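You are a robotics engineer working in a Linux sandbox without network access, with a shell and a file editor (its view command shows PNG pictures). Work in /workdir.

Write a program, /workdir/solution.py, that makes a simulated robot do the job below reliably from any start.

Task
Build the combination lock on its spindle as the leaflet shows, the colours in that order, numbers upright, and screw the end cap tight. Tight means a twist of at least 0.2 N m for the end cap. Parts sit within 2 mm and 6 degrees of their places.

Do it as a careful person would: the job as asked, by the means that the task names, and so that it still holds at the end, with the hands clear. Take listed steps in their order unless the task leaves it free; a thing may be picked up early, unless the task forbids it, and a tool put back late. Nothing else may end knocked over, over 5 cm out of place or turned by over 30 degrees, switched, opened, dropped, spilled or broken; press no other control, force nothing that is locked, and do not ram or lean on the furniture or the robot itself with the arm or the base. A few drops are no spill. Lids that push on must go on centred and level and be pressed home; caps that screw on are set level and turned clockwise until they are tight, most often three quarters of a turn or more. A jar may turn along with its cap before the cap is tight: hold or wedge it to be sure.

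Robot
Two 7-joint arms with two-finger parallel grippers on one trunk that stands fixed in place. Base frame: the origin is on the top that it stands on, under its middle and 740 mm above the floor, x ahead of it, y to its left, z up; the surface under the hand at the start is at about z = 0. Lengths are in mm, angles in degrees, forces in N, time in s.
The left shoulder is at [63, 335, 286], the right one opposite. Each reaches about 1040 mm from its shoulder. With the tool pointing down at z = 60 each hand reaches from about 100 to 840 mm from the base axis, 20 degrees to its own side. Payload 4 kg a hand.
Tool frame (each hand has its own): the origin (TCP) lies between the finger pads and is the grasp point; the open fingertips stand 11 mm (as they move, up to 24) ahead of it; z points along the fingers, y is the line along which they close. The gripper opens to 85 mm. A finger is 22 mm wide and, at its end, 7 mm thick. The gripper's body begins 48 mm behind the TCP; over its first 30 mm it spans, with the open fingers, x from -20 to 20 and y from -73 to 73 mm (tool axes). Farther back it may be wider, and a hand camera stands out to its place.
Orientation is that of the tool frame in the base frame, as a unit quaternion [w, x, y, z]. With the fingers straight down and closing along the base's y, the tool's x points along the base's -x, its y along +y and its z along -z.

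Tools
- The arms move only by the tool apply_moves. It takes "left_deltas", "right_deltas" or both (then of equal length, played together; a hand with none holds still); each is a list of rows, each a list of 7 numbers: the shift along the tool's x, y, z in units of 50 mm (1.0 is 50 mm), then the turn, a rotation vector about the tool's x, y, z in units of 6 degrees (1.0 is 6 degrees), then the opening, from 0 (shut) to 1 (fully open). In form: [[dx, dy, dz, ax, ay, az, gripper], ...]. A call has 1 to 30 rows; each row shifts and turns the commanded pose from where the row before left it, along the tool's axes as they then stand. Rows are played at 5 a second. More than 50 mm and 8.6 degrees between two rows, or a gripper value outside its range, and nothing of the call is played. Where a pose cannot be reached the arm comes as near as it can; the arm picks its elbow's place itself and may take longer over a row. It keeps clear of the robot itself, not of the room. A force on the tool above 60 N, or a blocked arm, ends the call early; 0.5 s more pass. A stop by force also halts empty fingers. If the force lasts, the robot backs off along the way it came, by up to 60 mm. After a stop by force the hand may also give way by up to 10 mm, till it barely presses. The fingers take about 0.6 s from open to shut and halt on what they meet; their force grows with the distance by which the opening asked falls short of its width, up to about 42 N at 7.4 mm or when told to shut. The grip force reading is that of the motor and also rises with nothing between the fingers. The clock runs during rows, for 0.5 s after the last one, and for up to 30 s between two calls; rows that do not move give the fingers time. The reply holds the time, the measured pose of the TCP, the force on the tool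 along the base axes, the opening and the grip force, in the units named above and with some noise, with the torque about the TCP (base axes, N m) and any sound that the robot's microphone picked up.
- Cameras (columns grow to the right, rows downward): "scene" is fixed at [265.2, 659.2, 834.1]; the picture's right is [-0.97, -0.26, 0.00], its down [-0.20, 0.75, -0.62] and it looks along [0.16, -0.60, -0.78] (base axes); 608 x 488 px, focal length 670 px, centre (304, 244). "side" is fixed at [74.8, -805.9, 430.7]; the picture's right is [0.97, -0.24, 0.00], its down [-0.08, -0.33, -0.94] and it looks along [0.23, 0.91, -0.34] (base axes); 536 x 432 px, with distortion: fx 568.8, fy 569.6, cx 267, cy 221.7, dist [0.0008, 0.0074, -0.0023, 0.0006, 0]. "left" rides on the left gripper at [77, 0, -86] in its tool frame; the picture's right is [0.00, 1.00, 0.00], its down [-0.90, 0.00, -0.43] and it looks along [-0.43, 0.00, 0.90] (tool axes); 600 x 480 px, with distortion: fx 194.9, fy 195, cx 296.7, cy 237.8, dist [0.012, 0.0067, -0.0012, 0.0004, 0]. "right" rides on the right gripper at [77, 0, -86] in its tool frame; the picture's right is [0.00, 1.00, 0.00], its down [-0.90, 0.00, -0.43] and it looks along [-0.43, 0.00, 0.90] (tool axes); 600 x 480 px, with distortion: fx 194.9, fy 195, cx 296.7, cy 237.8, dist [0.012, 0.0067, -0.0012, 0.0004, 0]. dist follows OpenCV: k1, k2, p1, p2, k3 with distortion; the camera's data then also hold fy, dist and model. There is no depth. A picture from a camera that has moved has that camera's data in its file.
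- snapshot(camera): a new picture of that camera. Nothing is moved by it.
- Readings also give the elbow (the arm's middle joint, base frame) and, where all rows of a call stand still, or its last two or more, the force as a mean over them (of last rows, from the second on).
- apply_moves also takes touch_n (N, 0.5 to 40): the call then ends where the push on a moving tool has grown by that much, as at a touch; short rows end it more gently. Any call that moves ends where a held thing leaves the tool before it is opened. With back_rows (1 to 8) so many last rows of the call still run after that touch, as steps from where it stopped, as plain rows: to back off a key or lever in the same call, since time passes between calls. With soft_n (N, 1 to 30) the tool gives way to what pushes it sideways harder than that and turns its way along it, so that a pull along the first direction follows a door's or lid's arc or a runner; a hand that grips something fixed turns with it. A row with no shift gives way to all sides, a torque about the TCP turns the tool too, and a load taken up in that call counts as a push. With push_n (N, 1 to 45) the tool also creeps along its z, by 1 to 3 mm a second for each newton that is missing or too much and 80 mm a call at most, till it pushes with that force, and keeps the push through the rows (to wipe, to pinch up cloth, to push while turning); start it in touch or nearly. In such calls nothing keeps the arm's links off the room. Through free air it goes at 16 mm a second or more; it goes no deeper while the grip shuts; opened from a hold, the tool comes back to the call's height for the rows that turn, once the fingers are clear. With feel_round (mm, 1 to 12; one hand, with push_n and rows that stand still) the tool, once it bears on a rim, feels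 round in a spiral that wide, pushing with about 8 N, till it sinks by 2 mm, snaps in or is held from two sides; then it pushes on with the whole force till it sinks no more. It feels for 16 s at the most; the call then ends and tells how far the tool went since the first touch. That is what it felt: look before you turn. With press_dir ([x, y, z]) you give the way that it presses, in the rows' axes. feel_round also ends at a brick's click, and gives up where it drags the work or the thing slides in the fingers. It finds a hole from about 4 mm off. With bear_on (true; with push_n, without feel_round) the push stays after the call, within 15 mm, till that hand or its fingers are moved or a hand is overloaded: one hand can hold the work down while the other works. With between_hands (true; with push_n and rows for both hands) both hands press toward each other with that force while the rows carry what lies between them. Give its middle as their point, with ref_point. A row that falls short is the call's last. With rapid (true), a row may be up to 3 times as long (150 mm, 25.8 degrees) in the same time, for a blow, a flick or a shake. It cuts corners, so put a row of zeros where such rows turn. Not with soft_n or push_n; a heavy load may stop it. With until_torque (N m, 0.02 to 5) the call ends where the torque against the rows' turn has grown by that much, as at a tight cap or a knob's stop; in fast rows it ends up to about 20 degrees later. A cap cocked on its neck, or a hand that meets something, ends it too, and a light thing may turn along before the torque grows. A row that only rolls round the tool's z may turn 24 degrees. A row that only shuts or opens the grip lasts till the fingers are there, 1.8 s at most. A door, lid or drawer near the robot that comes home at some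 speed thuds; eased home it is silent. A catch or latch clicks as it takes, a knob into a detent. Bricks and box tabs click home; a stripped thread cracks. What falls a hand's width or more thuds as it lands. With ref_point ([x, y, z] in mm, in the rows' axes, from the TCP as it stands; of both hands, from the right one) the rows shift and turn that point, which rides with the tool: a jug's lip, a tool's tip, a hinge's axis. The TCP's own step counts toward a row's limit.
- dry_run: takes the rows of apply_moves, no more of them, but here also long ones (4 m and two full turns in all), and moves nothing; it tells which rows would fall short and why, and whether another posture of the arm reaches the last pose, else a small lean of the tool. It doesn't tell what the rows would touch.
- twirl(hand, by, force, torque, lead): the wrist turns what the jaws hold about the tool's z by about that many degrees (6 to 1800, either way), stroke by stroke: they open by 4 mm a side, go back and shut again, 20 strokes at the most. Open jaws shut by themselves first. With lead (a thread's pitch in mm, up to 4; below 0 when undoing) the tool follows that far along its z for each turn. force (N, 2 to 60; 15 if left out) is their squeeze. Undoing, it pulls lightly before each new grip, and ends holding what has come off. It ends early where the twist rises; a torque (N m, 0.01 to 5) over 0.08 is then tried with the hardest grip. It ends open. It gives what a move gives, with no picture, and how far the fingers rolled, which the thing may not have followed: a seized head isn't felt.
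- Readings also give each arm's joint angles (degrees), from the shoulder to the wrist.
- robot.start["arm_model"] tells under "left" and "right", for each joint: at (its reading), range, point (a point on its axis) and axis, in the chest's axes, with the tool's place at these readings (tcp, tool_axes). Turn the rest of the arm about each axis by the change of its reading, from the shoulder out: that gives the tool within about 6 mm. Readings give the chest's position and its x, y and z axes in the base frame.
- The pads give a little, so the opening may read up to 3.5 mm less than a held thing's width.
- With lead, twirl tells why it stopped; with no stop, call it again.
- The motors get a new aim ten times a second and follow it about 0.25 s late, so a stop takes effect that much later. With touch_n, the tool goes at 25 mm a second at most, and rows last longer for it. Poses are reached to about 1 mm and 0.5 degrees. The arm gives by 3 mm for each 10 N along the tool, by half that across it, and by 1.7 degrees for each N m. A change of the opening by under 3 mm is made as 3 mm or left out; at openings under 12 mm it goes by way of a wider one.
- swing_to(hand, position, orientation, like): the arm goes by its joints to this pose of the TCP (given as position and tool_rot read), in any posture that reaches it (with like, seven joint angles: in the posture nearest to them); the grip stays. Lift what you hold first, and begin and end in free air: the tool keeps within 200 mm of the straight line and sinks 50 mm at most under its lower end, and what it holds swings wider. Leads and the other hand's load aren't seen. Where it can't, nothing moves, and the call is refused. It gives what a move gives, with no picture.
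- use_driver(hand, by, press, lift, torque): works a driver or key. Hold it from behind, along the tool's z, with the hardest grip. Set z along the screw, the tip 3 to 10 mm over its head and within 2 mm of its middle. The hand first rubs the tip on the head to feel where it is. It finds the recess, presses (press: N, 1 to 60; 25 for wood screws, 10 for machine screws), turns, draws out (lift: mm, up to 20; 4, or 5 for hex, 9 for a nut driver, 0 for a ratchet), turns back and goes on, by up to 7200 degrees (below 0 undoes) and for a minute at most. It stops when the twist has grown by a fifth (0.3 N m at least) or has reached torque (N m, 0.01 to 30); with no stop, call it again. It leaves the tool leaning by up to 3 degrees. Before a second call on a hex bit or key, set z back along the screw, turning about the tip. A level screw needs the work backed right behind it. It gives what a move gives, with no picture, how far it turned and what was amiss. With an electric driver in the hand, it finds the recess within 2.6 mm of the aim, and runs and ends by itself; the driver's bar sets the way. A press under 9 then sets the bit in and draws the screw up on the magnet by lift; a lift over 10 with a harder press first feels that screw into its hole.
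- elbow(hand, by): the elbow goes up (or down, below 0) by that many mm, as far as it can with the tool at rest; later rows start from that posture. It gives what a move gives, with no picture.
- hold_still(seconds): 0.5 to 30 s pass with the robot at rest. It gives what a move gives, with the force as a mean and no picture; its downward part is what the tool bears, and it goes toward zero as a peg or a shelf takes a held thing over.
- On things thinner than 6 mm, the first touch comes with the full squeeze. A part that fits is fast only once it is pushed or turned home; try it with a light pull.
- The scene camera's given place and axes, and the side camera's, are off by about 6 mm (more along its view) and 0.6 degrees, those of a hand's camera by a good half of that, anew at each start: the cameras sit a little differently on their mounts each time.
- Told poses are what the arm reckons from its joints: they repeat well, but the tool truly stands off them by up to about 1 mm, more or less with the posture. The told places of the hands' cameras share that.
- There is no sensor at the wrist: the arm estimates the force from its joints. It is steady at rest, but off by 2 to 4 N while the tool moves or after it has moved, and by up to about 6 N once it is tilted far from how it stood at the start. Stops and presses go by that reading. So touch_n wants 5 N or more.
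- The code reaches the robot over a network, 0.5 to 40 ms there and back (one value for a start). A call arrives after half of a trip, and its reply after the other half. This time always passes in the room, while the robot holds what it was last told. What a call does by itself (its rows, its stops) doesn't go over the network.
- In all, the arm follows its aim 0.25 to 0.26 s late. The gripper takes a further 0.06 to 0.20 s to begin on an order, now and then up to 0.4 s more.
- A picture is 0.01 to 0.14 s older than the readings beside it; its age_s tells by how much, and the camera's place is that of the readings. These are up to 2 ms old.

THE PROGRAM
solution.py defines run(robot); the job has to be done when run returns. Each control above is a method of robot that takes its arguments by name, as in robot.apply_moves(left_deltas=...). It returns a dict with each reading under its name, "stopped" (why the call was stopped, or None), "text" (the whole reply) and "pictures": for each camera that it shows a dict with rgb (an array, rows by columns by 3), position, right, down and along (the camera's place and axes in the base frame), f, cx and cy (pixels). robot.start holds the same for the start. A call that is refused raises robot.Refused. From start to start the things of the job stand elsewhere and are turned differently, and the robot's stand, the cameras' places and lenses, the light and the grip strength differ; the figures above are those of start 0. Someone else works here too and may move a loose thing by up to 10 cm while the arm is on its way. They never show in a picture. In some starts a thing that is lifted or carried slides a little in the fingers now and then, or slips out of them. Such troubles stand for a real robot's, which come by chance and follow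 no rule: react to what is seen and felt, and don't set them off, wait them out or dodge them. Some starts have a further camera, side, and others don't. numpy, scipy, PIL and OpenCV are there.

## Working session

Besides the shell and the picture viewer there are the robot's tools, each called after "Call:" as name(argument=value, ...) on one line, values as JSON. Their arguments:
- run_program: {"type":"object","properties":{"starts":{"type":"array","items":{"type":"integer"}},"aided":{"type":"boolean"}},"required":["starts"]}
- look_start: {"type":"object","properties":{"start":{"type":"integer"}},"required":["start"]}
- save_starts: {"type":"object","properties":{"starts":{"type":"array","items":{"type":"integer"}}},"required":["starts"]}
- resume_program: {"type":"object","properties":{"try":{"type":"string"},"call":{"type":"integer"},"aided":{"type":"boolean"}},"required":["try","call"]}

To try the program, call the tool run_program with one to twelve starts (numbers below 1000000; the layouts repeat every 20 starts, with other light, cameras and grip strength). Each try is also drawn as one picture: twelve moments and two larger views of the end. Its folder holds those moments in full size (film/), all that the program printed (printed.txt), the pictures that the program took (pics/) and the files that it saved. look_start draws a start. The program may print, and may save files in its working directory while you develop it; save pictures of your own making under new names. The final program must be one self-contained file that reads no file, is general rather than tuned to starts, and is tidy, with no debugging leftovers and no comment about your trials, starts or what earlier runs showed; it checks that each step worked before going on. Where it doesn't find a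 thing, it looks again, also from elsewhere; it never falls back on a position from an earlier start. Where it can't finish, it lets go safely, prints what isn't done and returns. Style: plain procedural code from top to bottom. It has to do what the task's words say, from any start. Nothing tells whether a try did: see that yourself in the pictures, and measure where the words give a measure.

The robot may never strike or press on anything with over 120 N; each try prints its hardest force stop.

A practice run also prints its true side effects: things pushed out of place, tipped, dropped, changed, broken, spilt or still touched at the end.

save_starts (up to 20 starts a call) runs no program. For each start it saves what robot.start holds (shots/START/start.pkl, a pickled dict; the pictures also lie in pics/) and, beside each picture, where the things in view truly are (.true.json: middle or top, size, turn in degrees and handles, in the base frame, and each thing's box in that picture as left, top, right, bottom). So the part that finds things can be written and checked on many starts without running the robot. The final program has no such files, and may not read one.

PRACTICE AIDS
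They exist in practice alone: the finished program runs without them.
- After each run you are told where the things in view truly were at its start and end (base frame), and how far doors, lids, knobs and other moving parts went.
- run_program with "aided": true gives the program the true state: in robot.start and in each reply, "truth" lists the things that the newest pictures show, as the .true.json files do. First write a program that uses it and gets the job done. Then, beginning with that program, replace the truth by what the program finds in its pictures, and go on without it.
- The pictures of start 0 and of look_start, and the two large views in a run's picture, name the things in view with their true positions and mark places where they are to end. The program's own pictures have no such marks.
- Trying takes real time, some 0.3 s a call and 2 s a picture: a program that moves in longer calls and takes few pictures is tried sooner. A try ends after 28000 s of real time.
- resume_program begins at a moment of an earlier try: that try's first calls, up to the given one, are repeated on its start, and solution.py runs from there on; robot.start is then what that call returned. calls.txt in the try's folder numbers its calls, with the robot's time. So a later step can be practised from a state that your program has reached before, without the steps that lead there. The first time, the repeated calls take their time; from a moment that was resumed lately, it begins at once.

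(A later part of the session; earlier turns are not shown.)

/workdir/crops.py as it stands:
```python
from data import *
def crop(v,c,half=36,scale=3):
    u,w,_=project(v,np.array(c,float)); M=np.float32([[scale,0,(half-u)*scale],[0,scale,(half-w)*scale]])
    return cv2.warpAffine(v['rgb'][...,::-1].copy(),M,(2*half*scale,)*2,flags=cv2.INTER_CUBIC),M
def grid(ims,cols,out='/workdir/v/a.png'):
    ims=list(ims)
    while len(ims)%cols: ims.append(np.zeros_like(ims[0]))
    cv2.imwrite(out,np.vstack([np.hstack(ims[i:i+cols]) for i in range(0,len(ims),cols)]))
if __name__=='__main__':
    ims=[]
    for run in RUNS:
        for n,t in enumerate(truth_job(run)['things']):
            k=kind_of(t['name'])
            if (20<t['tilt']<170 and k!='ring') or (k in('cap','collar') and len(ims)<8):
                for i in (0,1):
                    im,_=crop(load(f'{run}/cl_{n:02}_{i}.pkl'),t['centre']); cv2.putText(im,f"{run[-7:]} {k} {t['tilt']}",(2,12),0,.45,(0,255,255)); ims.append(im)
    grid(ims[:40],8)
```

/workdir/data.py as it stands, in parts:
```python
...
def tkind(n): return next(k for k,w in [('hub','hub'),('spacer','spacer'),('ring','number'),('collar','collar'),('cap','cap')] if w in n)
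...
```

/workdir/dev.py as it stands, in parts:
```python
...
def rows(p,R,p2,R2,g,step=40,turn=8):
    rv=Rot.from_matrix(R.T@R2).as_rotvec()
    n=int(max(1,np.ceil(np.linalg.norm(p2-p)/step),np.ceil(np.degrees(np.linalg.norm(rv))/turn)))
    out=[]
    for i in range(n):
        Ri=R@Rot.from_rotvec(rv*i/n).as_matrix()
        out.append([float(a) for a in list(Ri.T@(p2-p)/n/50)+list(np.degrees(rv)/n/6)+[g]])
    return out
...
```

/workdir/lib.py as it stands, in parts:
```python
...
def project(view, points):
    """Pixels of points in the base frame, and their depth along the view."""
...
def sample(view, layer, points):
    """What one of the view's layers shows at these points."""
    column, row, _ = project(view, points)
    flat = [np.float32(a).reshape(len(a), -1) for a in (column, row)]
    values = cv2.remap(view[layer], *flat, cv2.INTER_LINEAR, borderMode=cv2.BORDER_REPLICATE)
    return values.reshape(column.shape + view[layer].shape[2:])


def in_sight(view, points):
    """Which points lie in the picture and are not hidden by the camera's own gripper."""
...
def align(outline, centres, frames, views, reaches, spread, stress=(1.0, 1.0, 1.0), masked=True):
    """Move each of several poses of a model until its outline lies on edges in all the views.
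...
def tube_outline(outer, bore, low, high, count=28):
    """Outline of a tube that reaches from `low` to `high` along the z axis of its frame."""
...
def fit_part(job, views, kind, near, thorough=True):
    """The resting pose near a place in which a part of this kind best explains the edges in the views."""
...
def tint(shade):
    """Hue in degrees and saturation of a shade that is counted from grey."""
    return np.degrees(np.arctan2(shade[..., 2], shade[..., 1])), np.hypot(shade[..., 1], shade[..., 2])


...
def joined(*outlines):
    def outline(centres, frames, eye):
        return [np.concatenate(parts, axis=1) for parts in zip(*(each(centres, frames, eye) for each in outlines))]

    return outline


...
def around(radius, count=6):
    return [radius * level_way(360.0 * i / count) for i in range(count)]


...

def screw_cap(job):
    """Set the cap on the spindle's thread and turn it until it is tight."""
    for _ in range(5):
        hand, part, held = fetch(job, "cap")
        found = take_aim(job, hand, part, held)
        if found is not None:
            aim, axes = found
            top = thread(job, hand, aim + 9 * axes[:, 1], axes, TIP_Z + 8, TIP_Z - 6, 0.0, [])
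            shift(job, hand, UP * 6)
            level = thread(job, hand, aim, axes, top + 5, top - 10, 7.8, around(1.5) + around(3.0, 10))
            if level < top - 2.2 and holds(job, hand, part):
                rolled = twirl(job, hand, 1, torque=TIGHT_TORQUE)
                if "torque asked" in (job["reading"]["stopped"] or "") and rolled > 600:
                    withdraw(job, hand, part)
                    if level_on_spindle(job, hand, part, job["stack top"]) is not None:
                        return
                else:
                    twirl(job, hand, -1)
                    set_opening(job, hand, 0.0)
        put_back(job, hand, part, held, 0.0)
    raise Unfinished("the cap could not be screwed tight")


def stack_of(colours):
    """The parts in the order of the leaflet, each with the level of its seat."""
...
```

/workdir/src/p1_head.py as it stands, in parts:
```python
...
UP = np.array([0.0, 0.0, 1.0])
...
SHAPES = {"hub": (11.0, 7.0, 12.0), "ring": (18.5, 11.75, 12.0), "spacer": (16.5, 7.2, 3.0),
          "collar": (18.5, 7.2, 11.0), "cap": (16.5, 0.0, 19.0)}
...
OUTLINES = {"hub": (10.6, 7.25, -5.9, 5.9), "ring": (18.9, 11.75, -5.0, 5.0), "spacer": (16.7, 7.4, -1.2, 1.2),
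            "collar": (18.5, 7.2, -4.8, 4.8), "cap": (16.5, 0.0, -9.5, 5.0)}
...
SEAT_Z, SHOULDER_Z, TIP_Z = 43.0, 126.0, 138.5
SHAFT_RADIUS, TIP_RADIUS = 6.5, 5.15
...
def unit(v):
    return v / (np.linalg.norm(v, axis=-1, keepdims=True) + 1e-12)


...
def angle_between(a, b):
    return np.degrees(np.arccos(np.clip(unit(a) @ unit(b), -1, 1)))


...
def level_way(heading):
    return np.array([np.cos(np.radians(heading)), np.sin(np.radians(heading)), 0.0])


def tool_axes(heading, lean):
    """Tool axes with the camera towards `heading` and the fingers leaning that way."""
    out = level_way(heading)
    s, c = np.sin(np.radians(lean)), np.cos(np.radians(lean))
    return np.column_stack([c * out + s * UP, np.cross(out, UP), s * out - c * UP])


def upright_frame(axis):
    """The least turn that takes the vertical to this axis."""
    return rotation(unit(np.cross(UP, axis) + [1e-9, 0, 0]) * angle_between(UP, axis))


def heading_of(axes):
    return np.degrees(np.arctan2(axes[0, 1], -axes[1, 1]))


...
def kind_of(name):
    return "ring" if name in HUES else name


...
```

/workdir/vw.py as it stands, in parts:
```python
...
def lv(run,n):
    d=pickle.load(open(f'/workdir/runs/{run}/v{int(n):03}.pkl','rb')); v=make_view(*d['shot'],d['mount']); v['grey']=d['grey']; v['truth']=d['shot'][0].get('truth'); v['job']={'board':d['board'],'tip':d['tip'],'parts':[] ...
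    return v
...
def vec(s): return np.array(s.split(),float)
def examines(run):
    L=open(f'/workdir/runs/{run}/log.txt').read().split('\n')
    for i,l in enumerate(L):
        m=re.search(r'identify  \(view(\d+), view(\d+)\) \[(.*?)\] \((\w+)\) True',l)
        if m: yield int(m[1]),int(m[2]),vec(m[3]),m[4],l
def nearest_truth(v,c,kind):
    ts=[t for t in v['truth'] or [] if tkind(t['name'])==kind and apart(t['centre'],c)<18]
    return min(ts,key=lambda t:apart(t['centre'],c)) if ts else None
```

View /workdir/v/a.png

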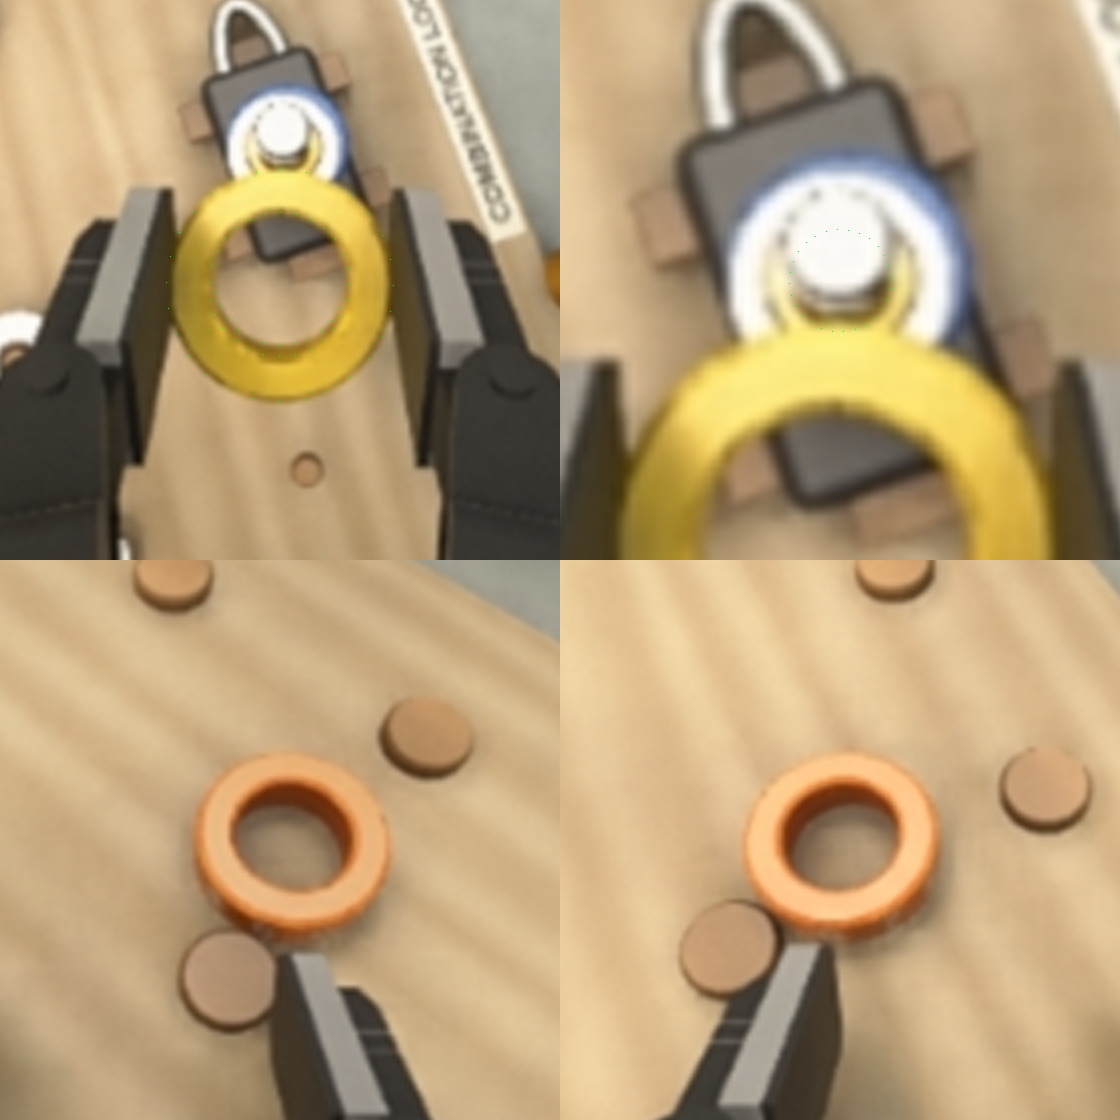

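```bash
cd /workdir; cat > an30.py <<'E'
from vw import *
import glob,os
np.set_printoptions(precision=2,suppress=True,linewidth=200)
def aims():
  for run in sorted(os.listdir('runs')):
    if run<'011' or not os.path.exists(f'runs/{run}/log.txt'): continue
    L=open(f'runs/{run}/log.txt').read().split('\n'); rows=[]
    for i,l in enumerate(L):
        m=re.search(r'fit_tip  view(\d+) = \(\[(.*?)\], (.*?)\)',l)
        if not m: continue
        r=re.search(r'refit view\d+ <(\w+) \[(.*?)\].*= \(\[(.*?)\], \[(.*?)\], (.*?)\)',L[i-1])
        if not r: continue
        v=lv(run,m[1]); T=v['truth'] or []
        held=[t for t in T if t['centre'][2]>142 and tkind(t['name'])==kind_of(r[1])]
        rows.append((v,r[1],vec(r[3]),held))
    st=[t['centre'][:2] for v,*_ in rows for t in v['truth'] or [] if 44<t['centre'][2]<130 and tkind(t['name']) in('hub','spacer','collar')]
    if not st: continue
    sp=np.mean(st,axis=0)
    for v,name,c,held in rows:
        if held: yield run,v,name,c,np.append(sp-held[0]['centre'][:2]+c[:2],TIP_Z)
def variant(outline,spread=(4,4,.05,.05,.05,.05),reach=(2,1.5,1.5),stress=(1,1,1)):
    def f(v):
        t=np.append(v['job']['tip'][:2],TIP_Z)
        starts=t+np.array([np.zeros(3)]+around(2.0)+around(4.0,12)+around(6.0,16))
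        c,_,s=align(outline,starts,[np.eye(3)]*len(starts),[v],reach,spread,stress); return c[np.argmax(s)],s.max()
    return f
V={'face':variant(tube_outline(TIP_RADIUS,0,-.01,0)),
 'face+sh':variant(joined(tube_outline(TIP_RADIUS,0,-.01,0),tube_outline(SHAFT_RADIUS,0,SHOULDER_Z-TIP_Z-.01,SHOULDER_Z-TIP_Z,14))),
 'tube':variant(tube_outline(TIP_RADIUS,0,SHOULDER_Z-TIP_Z,0)),
 'r4.8':variant(tube_outline(4.8,0,-.01,0)),'r4.5':variant(tube_outline(4.5,0,-.01,0)),'r5.5':variant(tube_outline(5.5,0,-.01,0))}
if __name__=='__main__':
  D=list(aims()); print(len(D))
  for k,f in V.items():
    E=[]
    for run,v,name,c,true in D:
        t,s=f(v); e=(t-true); ax=tool_axes(heading_of(v['tool'][1]),0); E.append([*(e@ax)[:2],s])
    E=np.array(E); d=np.hypot(E[:,0],E[:,1]); print(k,'mean',E.mean(0),'sd',E.std(0),'>1.3:',(d>1.3).sum())
    print('    ',' '.join(f"{D[i][0][1:3]}_{D[i][0][9:]}:{D[i][1]['n']}{D[i][2][:3]}{E[i]}" for i in np.argsort(-d)[:7]))
E
python3 an30.py
```

```text
178
face mean [-0.15  0.    0.54] sd [0.82 0.71 0.1 ] >1.3: 34
     12_1:125cap[ 3.75 -0.35  0.43] 13_28:45yel[-3.51  0.5   0.44] 13_22:73hub[-2.55  1.39  0.3 ] 14_28:36yel[-2.83  0.04  0.38] 13_22:37hub[-2.25  0.41  0.34] 13_22:113col[-1.95  0.69  0.5 ] 14_28:13hub[-0.51 -1.85  0.63]
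face+sh mean [-0.17 -0.02  0.53] sd [0.91 0.71 0.09] >1.3: 33
     13_22:42yel[-4.57  2.07  0.27] 13_22:73hub[-4.18  0.99  0.26] 12_1:125cap[ 3.78 -0.38  0.35] 14_28:97ora[-3.22 -0.56  0.43] 13_22:37hub[-2.29  0.38  0.28] 14_28:13hub[-0.98 -2.09  0.49] 12_2:59hub[-1.33 -1.84  0.41]
tube mean [-0.15  0.    0.54] sd [0.82 0.71 0.1 ] >1.3: 34
     12_1:125cap[ 3.71 -0.32  0.39] 13_28:45yel[-3.51  0.5   0.44] 13_22:73hub[-2.55  1.39  0.3 ] 14_28:36yel[-2.83  0.04  0.38] 13_22:37hub[-2.25  0.41  0.34] 13_22:113col[-1.95  0.69  0.5 ] 14_28:13hub[-0.51 -1.85  0.63]
r4.8 mean [-0.22 -0.01  0.58] sd [0.9  0.64 0.08] >1.3: 30
     11_19:97cap[5.54 2.03 0.35] 12_1:125cap[ 4.14 -0.51  0.37] 13_28:37hub[-3.78  0.63  0.43] 13_22:37hub[-2.66  0.45  0.34] 13_22:113col[-2.32  1.15  0.36] 14_28:13hub[-0.41 -2.1   0.58] 13_31:100col[-1.73  0.73  0.68]
r4.5 mean [-0.5   0.06  0.46] sd [1.26 0.76 0.08] >1.3: 47
     13_31:39spa[-6.22  1.01  0.41] 11_19:97cap[ 5.86 -0.15  0.34] 11_19:21spa[-5.53 -0.32  0.4 ] 13_22:42yel[-4.3   2.71  0.35] 13_22:65spa[-4.07  2.87  0.33] 14_25:18blu[-4.57  1.04  0.42] 12_1:125cap[ 4.55 -0.6   0.36]
r5.5 mean [-0.12 -0.01  0.47] sd [0.99 0.84 0.06] >1.3: 53
     13_31:57spa[-4.35  1.95  0.41] 12_1:125cap[3.94 0.25 0.43] 14_38:74spa[-3.69 -0.26  0.41] 14_30:51spa[-3.61  0.61  0.43] 11_19:72gre[-2.69  0.76  0.42] 13_31:95ora[-2.44  1.34  0.34] 14_28:13hub[-1.39 -2.4   0.52]
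```

```bash
cd /workdir; cat > an31.py <<'E'
from an30 import *
D=list(aims()); ims=[]
want=[('012_start1',125),('013_start28',45),('013_start22',73),('013_start22',37),('013_start22',113),('014_start28',13),('011_start19',97),('013_start28',37),('013_start22',42),('014_start28',97),('013_start31',100),('014_start25',18)]
for run,v,name,c,true in D:
    if (run,v['n']) in want:
        t,s=V['face'](v); im,A=crop(v,true,20,8)
        for cc,col in ((t,(0,255,0)),(true,(255,0,255))):
            u,w,_=project(v,cc+np.array([TIP_RADIUS*level_way(a) for a in range(0,360,20)]))
            for a,b in zip(u,w): cv2.circle(im,(int(round(a*8+A[0,2])),int(round(b*8+A[1,2]))),1,col,-1)
        ims.append(lab(im,f"{run} {v['n']} {name} {s:.2f} {angle_between(v['position']-true,UP):.0f}"))
grid(ims,4)
E
python3 an31.py
```

```text
(no output)
```

View /workdir/v/a.png

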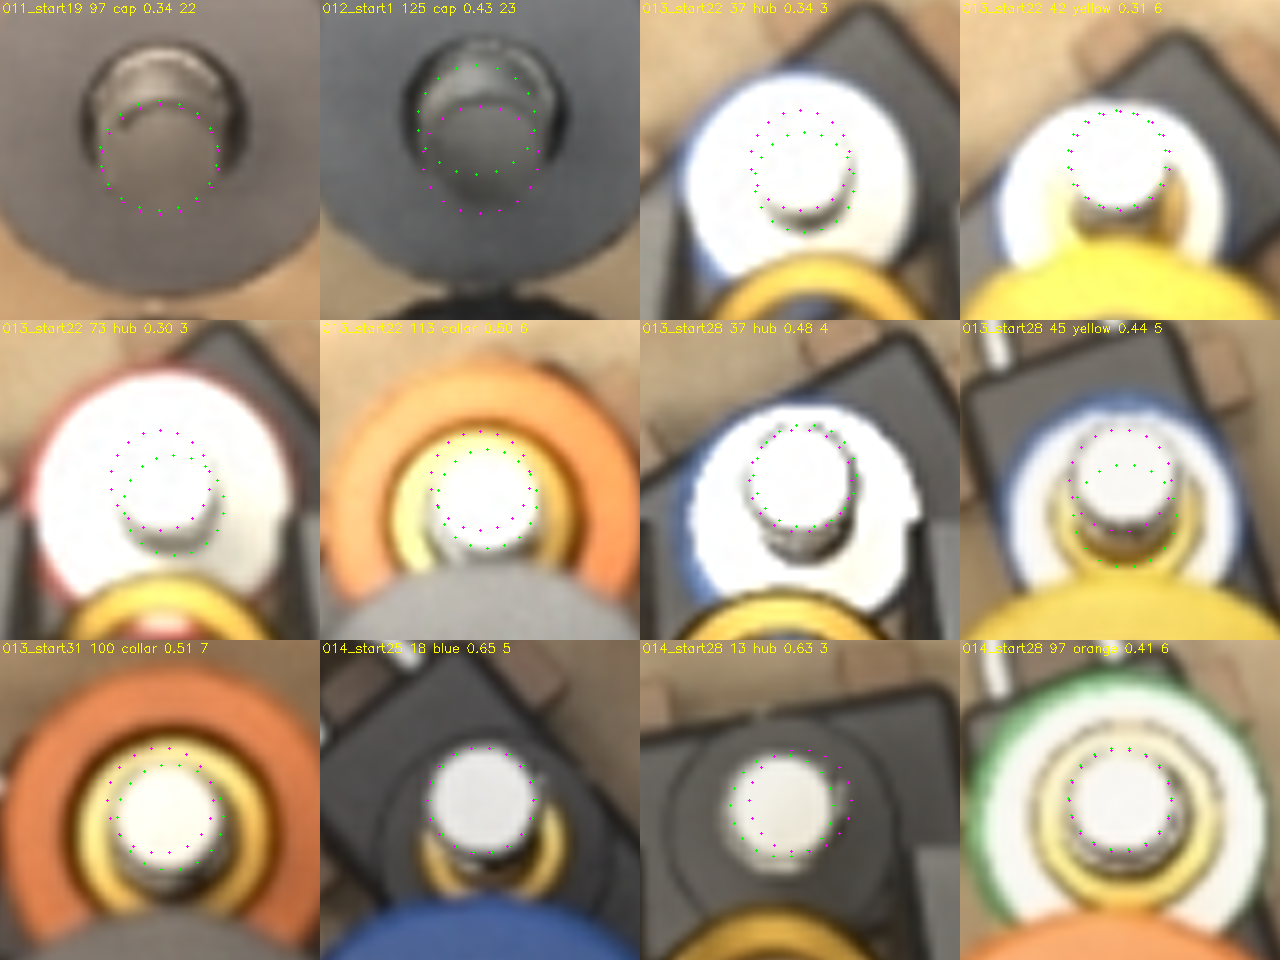

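```bash
cd /workdir; cat > an32.py <<'E'
from an30 import *
STEPS=stack_of(['blue','yellow','red','green','orange'])
def step_of(run,n):
    L=open(f'runs/{run}/log.txt').read(); i=L.index(f'fit_tip  view{n} '); k=L[:i].count('==== ')-1
    return k+1 if 'screw_cap' in L[:i] else k
def rims(k,count,cnt=28):
    out=[tube_outline(TIP_RADIUS,0,-.01,0)]
    for name,seat in STEPS[:k][-count:]:
        outer,_,_,top=OUTLINES[kind_of(name)]; z=seat+SHAPES[kind_of(name)][2]/2+top-TIP_Z
        out.append(tube_outline(outer,0,z-.01,z,cnt))
    return joined(*out)
D=[d+(step_of(d[0],d[1]['n']),) for d in aims()]
for count,cnt,tilt,reach in ((1,28,.5,(2,1.5,1.5)),(2,28,.5,(2,1.5,1.5)),(2,20,1,(2,1.5,1.5)),(2,20,.3,(2,1.5,1.5)),(2,28,.15,(2,1.5,1.5)),(2,14,.3,(2,1.5,1.5))):
    E=[]
    for run,v,name,c,true,k in D:
        t,s=variant(rims(k,count,cnt),(4,4,.05,tilt,tilt,.05),reach)(v); e=(t-true); ax=tool_axes(heading_of(v['tool'][1]),0); E.append([*(e@ax)[:2],s])
    E=np.array(E); d=np.hypot(E[:,0],E[:,1]); print(count,cnt,tilt,'mean',E.mean(0),'sd',E.std(0),'>1.3:',(d>1.3).sum(),'min s',np.sort(E[:,2])[:3])
    print('    ',' '.join(f"{D[i][0][1:3]}_{D[i][0][9:]}:{D[i][1]['n']}{D[i][2][:3]}{E[i]}" for i in np.argsort(-d)[:7]))
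E
python3 an32.py
```

```text
1 28 0.5 mean [ 0.04 -0.08  0.53] sd [0.67 0.68 0.08] >1.3: 25 min s [0.3  0.34 0.34]
     13_22:113col[-1.94  0.48  0.49] 11_19:67hub[1.53 1.18 0.48] 14_28:13hub[-0.51 -1.85  0.63] 14_38:28hub[0.61 1.81 0.62] 13_21:59spa[1.85 0.47 0.43] 13_31:105cap[1.16 1.49 0.51] 13_21:89spa[ 1.84 -0.29  0.42]
2 28 0.5 mean [ 0.03 -0.12  0.51] sd [0.73 0.73 0.08] >1.3: 36 min s [0.32 0.32 0.34]
     12_1:125cap[2.49 0.68 0.32] 14_25:74gre[ 2.29 -0.86  0.52] 12_2:59hub[-1.29 -1.87  0.38] 12_2:26hub[-2.24  0.28  0.42] 13_22:113col[-2.    0.47  0.5 ] 14_30:71hub[-1.26 -1.57  0.46] 13_31:105cap[1.25 1.54 0.49]
2 20 1 mean [-0.02 -0.07  0.52] sd [0.72 0.7  0.08] >1.3: 35 min s [0.32 0.34 0.35]
     12_1:125cap[2.41 0.68 0.32] 13_22:37hub[-2.23  0.41  0.35] 13_22:113col[-2.02  0.53  0.52] 14_28:13hub[-0.51 -1.85  0.63] 13_31:105cap[1.19 1.5  0.45] 14_38:28hub[0.57 1.79 0.52] 14_25:28hub[ 0.67 -1.73  0.48]
2 20 0.3 mean [-0.   -0.09  0.5 ] sd [0.88 0.75 0.08] >1.3: 39 min s [0.29 0.32 0.34]
     12_1:125cap[6.16 2.23 0.32] 14_25:74gre[ 2.31 -0.83  0.5 ] 13_22:37hub[-2.24  0.39  0.34] 12_2:59hub[-1.27 -1.83  0.38] 13_22:113col[-1.98  0.48  0.5 ] 12_9:101ora[-0.21  2.01  0.51] 13_31:105cap[1.19 1.51 0.48]
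2 28 0.15 mean [ 0.04 -0.14  0.5 ] sd [0.73 0.72 0.08] >1.3: 36 min s [0.29 0.32 0.35]
     12_1:125cap[2.5  0.67 0.32] 14_25:74gre[ 2.25 -0.83  0.51] 13_22:37hub[-2.2   0.4   0.35] 13_22:113col[-2.01  0.44  0.5 ] 14_30:71hub[-1.24 -1.58  0.47] 13_31:105cap[1.22 1.56 0.47] 13_31:44hub[-1.61 -1.13  0.41]
2 14 0.3 mean [-0.05 -0.08  0.51] sd [0.73 0.72 0.08] >1.3: 35 min s [0.32 0.33 0.33]
     13_22:37hub[-2.26  0.41  0.33] 12_2:59hub[-1.32 -1.84  0.37] 12_2:26hub[-2.23  0.3   0.45] 13_22:113col[-1.99  0.5   0.49] 13_31:105cap[1.31 1.56 0.46] 12_9:101ora[-0.16  1.94  0.48] 14_28:13hub[-0.51 -1.85  0.63]
```

```bash
cd /workdir; cat > ed.py <<'E'
def sub(f,a,b,n=1):
    f='/workdir/'+f; s=open(f).read(); assert s.count(a)>=1,(f,a); open(f,'w').write(s.replace(a,b) if n==0 else s.replace(a,b,n))
def block(f,a,b,new):
    f='/workdir/'+f; s=open(f).read(); i=s.index(a); j=s.index(b,i) if b else len(s); open(f,'w').write(s[:i]+new+s[j:])
E
cat > an33.py <<'E'
from vw import *
import os
np.set_printoptions(precision=2,suppress=True,linewidth=200)
def seen_of(views,part):
    outer, bore, _, top = OUTLINES[part["kind"]]
    radial = np.array([level_way(angle) for angle in range(0, 360, 15)]) @ upright_frame(part["axis"]).T
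    seen = []
    for view in views:
        way = unit(view["position"] - part["centre"])
        wall = outer * radial[radial @ way > 0.6]
        face = radial * (outer + bore) / 2 + part["axis"] * top * np.sign(way @ part["axis"])
        points = part["centre"] + (np.vstack([face, wall, wall]) if abs(way @ part["axis"]) > 0.5 else wall)
        seen += list((sample(view, "shades", points) - view["grey"])[in_sight(view, points)])
    return np.array(seen)
R={}
for run in sorted(os.listdir('runs')):
    if run<'012' or not os.path.exists(f'runs/{run}/log.txt'): continue
    for a,b,c,kind,l in examines(run):
        vs=[lv(run,a),lv(run,b)]; t=nearest_truth(vs[1],c,kind)
        if t is None or t['tilt']>9 or kind=='hub': continue
        p=fit_part(vs[0]['job'],vs,kind,c,False); s=seen_of(vs,p); sat=tint(s)[1]
        m=np.median(s,axis=0); m2=np.median(s[sat>=np.percentile(sat,60)],axis=0)
        R.setdefault(t['name'],[]).append([*tint(m),m[0],*tint(m2),p['score']])
for k,v in R.items():
    v=np.array(v); print(f'{k:20}',len(v),'min',v.min(0),'max',v.max(0))
E
python3 an33.py
```

```text
blue number ring     12 min [-119.27    0.39   -0.41 -121.55    0.54    0.19] max [-113.5     0.77   -0.03 -115.21    0.84    0.76]
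spacer ring          43 min [-147.9     0.03   -0.39 -122.54    0.04    0.57] max [95.88  0.08  0.49 94.43  0.09  0.88]
yellow number ring   13 min [72.95  0.53 -0.36 78.11  0.84  0.17] max [85.24  1.12  0.23 82.6   1.26  0.72]
red number ring      10 min [28.85  0.74 -0.33 29.44  0.83  0.59] max [31.02  1.01 -0.05 31.02  1.12  0.72]
green number ring    10 min [165.26   0.46  -0.32 166.43   0.53   0.62] max [168.66   0.6   -0.08 169.68   0.69   0.76]
orange number ring   10 min [55.81  0.43 -0.16 57.46  0.47  0.61] max [64.99  0.98  0.13 60.8   1.14  0.76]
reset collar         10 min [-118.21    0.01   -0.18 -118.2     0.02    0.59] max [-77.79   0.05  -0.   -84.11   0.06   0.76]
end cap              9 min [-56.65   0.01  -0.84 -93.07   0.02   0.62] max [40.38  0.03 -0.69 55.64  0.05  0.69]
```

```bash
cd /workdir && wc -l src/* && cat src/p1_head.py src/p2_motion.py
```

```text
  100 src/p1_head.py
  265 src/p2_motion.py
  179 src/p3_vision.py
  291 src/p4_find.py
  112 src/p5_look.py
  231 src/p6_work.py
  194 src/p7_build.py
 1372 total
"""Builds the combination lock on its spindle in the leaflet's order and screws the end cap tight."""

import itertools

import cv2
import numpy as np
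from scipy.spatial.transform import Rotation

UP = np.array([0.0, 0.0, 1.0])
HANDS = ("left", "right")
SIDE = {"left": 1.0, "right": -1.0}
FULL_OPENING = 85.0
CAMERA_IN_TOOL = np.array([77.0, 0.0, -86.0])
# Edges of an open finger pad that its camera sees, with y counted from the pad's face.
PAD_EDGES = np.array([[[7, 0, 11.4], [-7, 0, 11.4]], [[-10.6, 0, 6], [-10.6, 0, -22]],
                      [[11, 1.6, 7], [11, 1.6, -23]], [[11, 6.75, -2], [11, 6.75, -23]],
                      [[11, 2.2, -25.8], [11, 6.2, -25.8]], [[11, 0, 8.4], [11, 6, 8.4]]])

# Outer radius, bore radius and height of the kit's parts, in mm.
SHAPES = {"hub": (11.0, 7.0, 12.0), "ring": (18.5, 11.75, 12.0), "spacer": (16.5, 7.2, 3.0),
          "collar": (18.5, 7.2, 11.0), "cap": (16.5, 0.0, 19.0)}
# The parts' corners are rounded: outer radius, bore radius, foot and top of the tubes that their outlines match.
OUTLINES = {"hub": (10.6, 7.25, -5.9, 5.9), "ring": (18.9, 11.75, -5.0, 5.0), "spacer": (16.7, 7.4, -1.2, 1.2),
            "collar": (18.5, 7.2, -4.8, 4.8), "cap": (16.5, 0.0, -9.5, 5.0)}
# Hues of the number rings and the board's tint, in the terms of shades().
HUES = {"red": 31.0, "orange": 58.0, "yellow": 83.0, "green": 165.0, "blue": 240.0}
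WOOD_TINT = np.array([0.0, 0.13, 0.27])
BOARD_TOP = 9.0
SPACER_STAND = 8.0
SEAT_Z, SHOULDER_Z, TIP_Z = 43.0, 126.0, 138.5
SHAFT_RADIUS, TIP_RADIUS = 6.5, 5.15
# The lock's body, its nest and its shackle: corners from the spindle along the board's axes, and top.
LOCK_BOXES = (((-23, -35), (23, 35), SEAT_Z), ((-32, -30), (32, 30), 19.0), ((-14, -63), (14, 44), 29.0))
LEAFLET_GAP, LEAFLET_LEAN = 42.0, 35.0
WORK_LEAN = 33.0
THREAD_PITCH, TIGHT_TORQUE = 1.5, 0.32
PARK_Z = 350.0


class Unfinished(Exception):
    """The job cannot be carried on."""


# ---------------------------------------------------------------- geometry

def unit(v):
    return v / (np.linalg.norm(v, axis=-1, keepdims=True) + 1e-12)


def rotation(vector_deg):
    return Rotation.from_rotvec(vector_deg, degrees=True).as_matrix()


def turn_between(axes_a, axes_b):
    """Rotation vector in degrees, in the axes of a, that takes a to b."""
    return Rotation.from_matrix(axes_a.T @ axes_b).as_rotvec(degrees=True)


def angle_between(a, b):
    return np.degrees(np.arccos(np.clip(unit(a) @ unit(b), -1, 1)))


def apart(a, b):
    """Level distance between points."""
    return np.linalg.norm(np.asarray(a)[..., :2] - np.asarray(b)[..., :2], axis=-1)


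def level_way(heading):
    return np.array([np.cos(np.radians(heading)), np.sin(np.radians(heading)), 0.0])


def tool_axes(heading, lean):
    """Tool axes with the camera towards `heading` and the fingers leaning that way."""
    out = level_way(heading)
    s, c = np.sin(np.radians(lean)), np.cos(np.radians(lean))
    return np.column_stack([c * out + s * UP, np.cross(out, UP), s * out - c * UP])


def upright_frame(axis):
    """The least turn that takes the vertical to this axis."""
    return rotation(unit(np.cross(UP, axis) + [1e-9, 0, 0]) * angle_between(UP, axis))


def heading_of(axes):
    return np.degrees(np.arctan2(axes[0, 1], -axes[1, 1]))


def wrap(degrees):
    return (degrees + 180.0) % 360.0 - 180.0


def kind_of(name):
    return "ring" if name in HUES else name


def fingertip(opening):
    """How far the fingertips stand ahead of the TCP at this opening."""
    return np.interp(opening, [0, 22, 37, 50, 68, 85], [24.0, 24.2, 23.0, 21.0, 16.8, 11.0])


# ---------------------------------------------------------------- room for the hand

def hand_boxes(opening):
    """Boxes round the fingertips, fingers, gripper, camera and wrist: x, y and z spans in the tool frame."""
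    gap, tip, half = opening / 2, fingertip(opening), max(opening / 2 + 32, 45)
    return np.array([[(-11, 11), (gap, gap + 8), (tip - 18, tip)], [(-11, 11), (-gap - 8, -gap), (tip - 18, tip)],
                     [(-14, 14), (gap, gap + 22), (tip - 45, tip - 18)],
                     [(-14, 14), (-gap - 22, -gap), (tip - 45, tip - 18)],
                     [(-20, 20), (-half, half), (-80, -40)], [(-56, 97), (-25, 25), (-124, -86)],
                     [(-36, 36), (-38, 38), (-170, -80)], [(35, 78), (-50, 50), (-170, -130)],
                     [(-48, 48), (-48, 48), (-330, -170)]])


def hand_points(opening):
    """Points that fill the hand's boxes, closest together at the fingertips."""
    points = []
    for box, spacing in zip(hand_boxes(opening), (6, 6, 14, 14, 21, 26, 30, 34, 34)):
        points += itertools.product(*(np.linspace(low, high, int(np.ceil((high - low) / spacing)) + 1) for low, high in box))
    return np.array(points)


def on_board(job, points):
    """Signed distance from the board's edge, positive inside."""
    board = job["board"]
    local = (np.asarray(points)[..., :2] - board["middle"]) @ board["axes"]
    return np.min(board["half"] - np.abs(local), axis=-1)


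def ground(job, points, margin=0.0):
    return np.where(on_board(job, points) > -margin, BOARD_TOP, 0.0)


def top_of(part):
    outer, _, height = SHAPES[part["kind"]]
    upright = abs(part["axis"][2])
    return part["centre"][2] + upright * height / 2 + np.sqrt(max(0.0, 1 - upright ** 2)) * outer


def terrain(job, points, without=None):
    """Height that the hand has to stay above at each point, with a margin round the things.

    The leaflet leans behind the board, and other things may stand beyond the board's ends. For taking
    a part, `without` leaves that part out, and the spindle too, which room_to_spindle() judges more finely."""
    if "board" not in job:
        return np.zeros(points.shape[:-1])
    board = job["board"]
    local = (points[..., :2] - board["middle"]) @ board["axes"]
    behind, beyond = local[..., 0] - board["half"][0], np.abs(local[..., 1]) - board["half"][1]
    height = np.maximum(np.minimum(1.7 * (behind - 28), 290), np.minimum(2.5 * (beyond - 48), 90))
    if without is not None:
        height = np.where(apart(points, without["centre"]) < 45, 0.0, height)
    height = np.maximum(height, ground(job, points, 2.0))
    for part in job["parts"]:
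        if part is not without:
            near = apart(points, part["centre"]) < SHAPES[part["kind"]][0] + 4
            height = np.maximum(height, near * top_of(part))
    for column in (np.zeros(2), *(arm["shoulder"] for arm in job["arm"].values())):
        height = np.where(apart(points, column) < 61, 420.0, height)
    if "tip" in job:
        local = (points - job["tip"])[..., :2] @ board["axes"]
        for low, high, top in LOCK_BOXES:
            height = np.maximum(height, top * np.all((local > low) & (local < high), axis=-1))
        if without is None:
            height = np.maximum(height, (apart(points, job["tip"]) < 34) * (TIP_Z + 9))
    return height


def clearance(job, position, axes, points, without=None):
    points = position + points @ axes.T
    return np.min(points[:, 2] - terrain(job, points, without))


def room_to_spindle(job, position, axes, opening):
    """Distance from the hand to the spindle and the parts on it."""
    levels = np.arange(SEAT_Z, TIP_Z + 4, 5.0)
    points = ((np.append(job["tip"][:2], 0.0) + levels[:, None] * UP - position) @ axes)[:, None]
    boxes = hand_boxes(opening)
    distances = np.linalg.norm(np.maximum(np.maximum(boxes[..., 0] - points, points - boxes[..., 1]), 0), axis=-1)
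    return np.min(distances.min(axis=1) - np.where(levels < job["stack top"], SHAPES["ring"][0], SHAFT_RADIUS))


# ---------------------------------------------------------------- arms

def other(hand):
    return HANDS[hand == "left"]


def measured(job, hand):
    w, x, y, z = job["reading"][hand + "_tool_rot"]
    return np.array(job["reading"][hand + "_position"], float), Rotation.from_quat([x, y, z, w]).as_matrix()


def describe_arm(start, hand):
    model = start["arm_model"][hand]
    points = np.array(model["point"], float) + start["chest position"]
    tcp = np.array(model["tcp"], float) + start["chest position"]
    return {"shoulder": np.append(points[0, :2], points[1, 2]),
            "upper": np.linalg.norm(points[3] - points[1]),
            "fore": np.linalg.norm(points[5] - points[3]),
            "hand": np.linalg.norm(tcp - points[5])}


def posture(arm, position, axes):
    """Bearing, shoulder stoop, elbow bend, forearm twist, wrist flex and roll, with the elbow up."""
    reach = position - arm["hand"] * axes[:, 2] - arm["shoulder"]
    cosine = (reach @ reach - arm["upper"] ** 2 - arm["fore"] ** 2) / (2 * arm["upper"] * arm["fore"])
    bend = np.arccos(np.clip(cosine, -1, 1))
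    dip = np.degrees(np.arctan2(arm["upper"] * np.sin(bend), arm["fore"] + arm["upper"] * np.cos(bend)))
    side = unit(np.cross(UP, reach))
    forearm = rotation(side * dip) @ unit(reach)
    return (np.degrees(np.arctan2(reach[1], reach[0])), angle_between(reach, UP) + dip - np.degrees(bend),
            np.degrees(bend), angle_between(side, np.cross(forearm, axes[:, 2])),
            angle_between(forearm, axes[:, 2]), np.degrees(np.arctan2(forearm @ axes[:, 1], forearm @ axes[:, 0])))


def leeway(job, hand, position, axes):
    """Degrees left before a joint nears its end, the arm a singular posture or the hand a column."""
    _, stoop, bend, twist, flex, roll = posture(job["arm"][hand], position, axes)
    wrist = position - job["arm"][hand]["hand"] * axes[:, 2]
    column = apart(wrist, job["arm"][other(hand)]["shoulder"]) - 190
    return min(stoop, 143 - bend, bend - 20, 110 - twist, flex - 12, 113 - flex, 163 - abs(roll), column / 3)


def rows_through(pose, waypoints, grip, step, turn):
    position, axes = pose
    rows = []
    for goal, goal_axes in waypoints:
        spin = turn_between(axes, goal_axes)
        count = int(max(1, np.ceil(np.linalg.norm(goal - position) / step), np.ceil(np.linalg.norm(spin) / turn)))
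        for i in range(count):
            way = (axes @ rotation(spin * i / count)).T @ (goal - position) / count
            rows.append([*map(float, way / 50), *map(float, spin / count / 6), grip])
        position, axes = goal, goal_axes
    return rows


def follow(job, hand, waypoints, step=35.0, **options):
    """Move through the waypoints. Returns whether the hand got to the last one."""
    rows = rows_through(measured(job, hand), waypoints, job["grip"][hand], step, 8.0)
    for first in range(0, len(rows), 30):
        job["reading"] = job["robot"].apply_moves(**{hand + "_deltas": rows[first:first + 30]}, **options)
        if job["reading"]["stopped"]:
            return False
    position, axes = measured(job, hand)
    return (np.linalg.norm(position - waypoints[-1][0]) < 5
            and np.linalg.norm(turn_between(axes, waypoints[-1][1])) < 2.5)


def shift(job, hand, offset, **options):
    position, axes = measured(job, hand)
    return follow(job, hand, [(position + offset, axes)], **options)


def settle(job, hand, position, axes, within=0.3):
    """Take out what is left between the pose that is read and the one that is wanted."""
    for _ in range(3):
        here, here_axes = measured(job, hand)
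        if np.linalg.norm(here - position) < within and np.linalg.norm(turn_between(here_axes, axes)) < within:
            break
        follow(job, hand, [(position, axes)], step=10.0)


def set_opening(job, hand, opening):
    job["grip"][hand] = float(np.clip(opening / FULL_OPENING, 0, 1))
    job["reading"] = job["robot"].apply_moves(**{hand + "_deltas": [[0, 0, 0, 0, 0, 0, job["grip"][hand]]]})
    return job["reading"][hand + "_opening"]


def arc(job, hand, start, end, ease):
    """Poses from start to end that roll the wrist the way round that stays within its range.

    With `ease` the middle of the way is taken more upright and farther from the shoulder."""
    shoulder = job["arm"][hand]["shoulder"]
    middles = [np.degrees(np.arctan2(*(position - shoulder)[1::-1])) for position, _ in (start, end)]
    middles[0] -= SIDE[hand] * job["reading"][hand + "_joint angles"][6] / 2
    headings = [middle + wrap(heading_of(axes) - middle) for middle, (_, axes) in zip(middles, (start, end))]
    leans = [turn_between(tool_axes(heading, 0), axes) for heading, (_, axes) in zip(headings, (start, end))]
    count = int(np.ceil(max(np.linalg.norm(end[0] - start[0]) / 33, abs(headings[1] - headings[0]) / 7,
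                            np.linalg.norm(leans[1] - leans[0]) / 7, 1)))
    poses = []
    for t in np.arange(1, count + 1) / count:
        bulge = ease * np.sin(np.pi * t)
        lean = ((1 - t) * leans[0] + t * leans[1]) * (1 - bulge)
        position = (1 - t) * start[0] + t * end[0]
        position = position + bulge * unit((position - shoulder) * [1, 1, 0]) * max(0.0, 300 - apart(position, shoulder))
        poses.append((position, tool_axes((1 - t) * headings[0] + t * headings[1], 0) @ rotation(lean)))
    return poses


def route_to(job, hand, position, axes, ease):
    """Rise as far as needed, cross over on the level and come down on the pose."""
    here, here_axes = measured(job, hand)
    level = max(here[2], position[2])
    start, end = (np.append(here[:2], level), here_axes), (np.append(position[:2], level), axes)
    crossing = [start] + arc(job, hand, start, end, ease)
    points = hand_points(job["reading"][hand + "_opening"])
    rise = max(0.0, *(22.0 - clearance(job, *pose, points) for pose in crossing))
    return [(point + UP * rise, point_axes) for point, point_axes in crossing] + [(position, axes)]


def raise_elbow(job, hand):
    """Bring the elbow back up if it has drifted aside, unless the upper arm stands nearly upright."""
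    if abs(job["reading"][hand + "_joint angles"][2]) > 20 and posture(job["arm"][hand], *measured(job, hand))[1] > 6:
        job["reading"] = job["robot"].elbow(hand=hand, by=300)


def falls_short(job, hand, waypoints):
    rows = rows_through(measured(job, hand), waypoints, job["grip"][hand], 900.0, 90.0)
    return any("fall short" in key for key in job["robot"].dry_run(**{hand + "_deltas": rows}))


def travel(job, hand, position, axes):
    """Take the hand to a pose over whatever stands in the way. Returns whether it got there."""
    routes = [route_to(job, hand, position, axes, ease) for ease in (0.0, 0.5, 1.0)]
    route = min(routes, key=lambda poses: sum(max(0.0, 12 - leeway(job, hand, *pose)) ** 2 for pose in poses)
                + poses[0][0][2])
    for first in range(0, len(route), 9):
        leg = route[first:first + 9]
        if falls_short(job, hand, leg) or not follow(job, hand, leg):
            return False
        raise_elbow(job, hand)
    return True


def swing(job, hand, position, axes):
    """Rise high and go by the joints to above a pose, in the posture with the elbow up."""
    shift(job, hand, UP * max(0.0, PARK_Z - measured(job, hand)[0][2]))
    if measured(job, hand)[0][2] < PARK_Z - 60:
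        return False
    position = np.append(position[:2], max(position[2], PARK_Z))
    bearing, stoop, bend, _, flex, roll = posture(job["arm"][hand], position, axes)
    like = [-SIDE[hand] * bearing, stoop, 0.0, bend, 0.0, flex, -SIDE[hand] * roll]
    x, y, z, w = Rotation.from_matrix(axes).as_quat()
    try:
        job["reading"] = job["robot"].swing_to(hand=hand, position=position.tolist(), like=[*map(float, like)],
                                               orientation=[*map(float, (w, x, y, z))])
    except job["robot"].Refused:
        return False
    return not job["reading"]["stopped"]


def go(job, hand, position, axes):
    """Travel to a pose; where the arm's posture bars the way, change it first. A stop ends the attempt."""
    job["reading"] = dict(job["reading"], stopped=None)
    return travel(job, hand, position, axes) or (
        not job["reading"]["stopped"] and swing(job, hand, position, tool_axes(heading_of(axes), 0))
        and travel(job, hand, position, axes))


def park(job, hand):
    """Put the hand out of the other one's way, high up on its own side, with the elbow up."""
    position, axes = np.array([430.0, 560.0 * SIDE[hand], PARK_Z]), tool_axes(0, 0)
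    if apart(measured(job, hand)[0], position) > 10:
        if abs(job["reading"][hand + "_joint angles"][2]) < 45 or not swing(job, hand, position, axes):
            go(job, hand, position, axes)


def begin(robot):
    job = {"robot": robot, "reading": robot.start, "parts": [], "refuted": [], "failed": [], "sweeps": 0, "grey": {},
           "mount": {hand: np.zeros(6) for hand in HANDS}, "mount score": {}, "stack top": SEAT_Z}
    job["arm"] = {hand: describe_arm(robot.start, hand) for hand in HANDS}
    job["grip"] = {hand: float(min(1.0, robot.start[hand + "_opening"] / FULL_OPENING)) for hand in HANDS}
    return job
```

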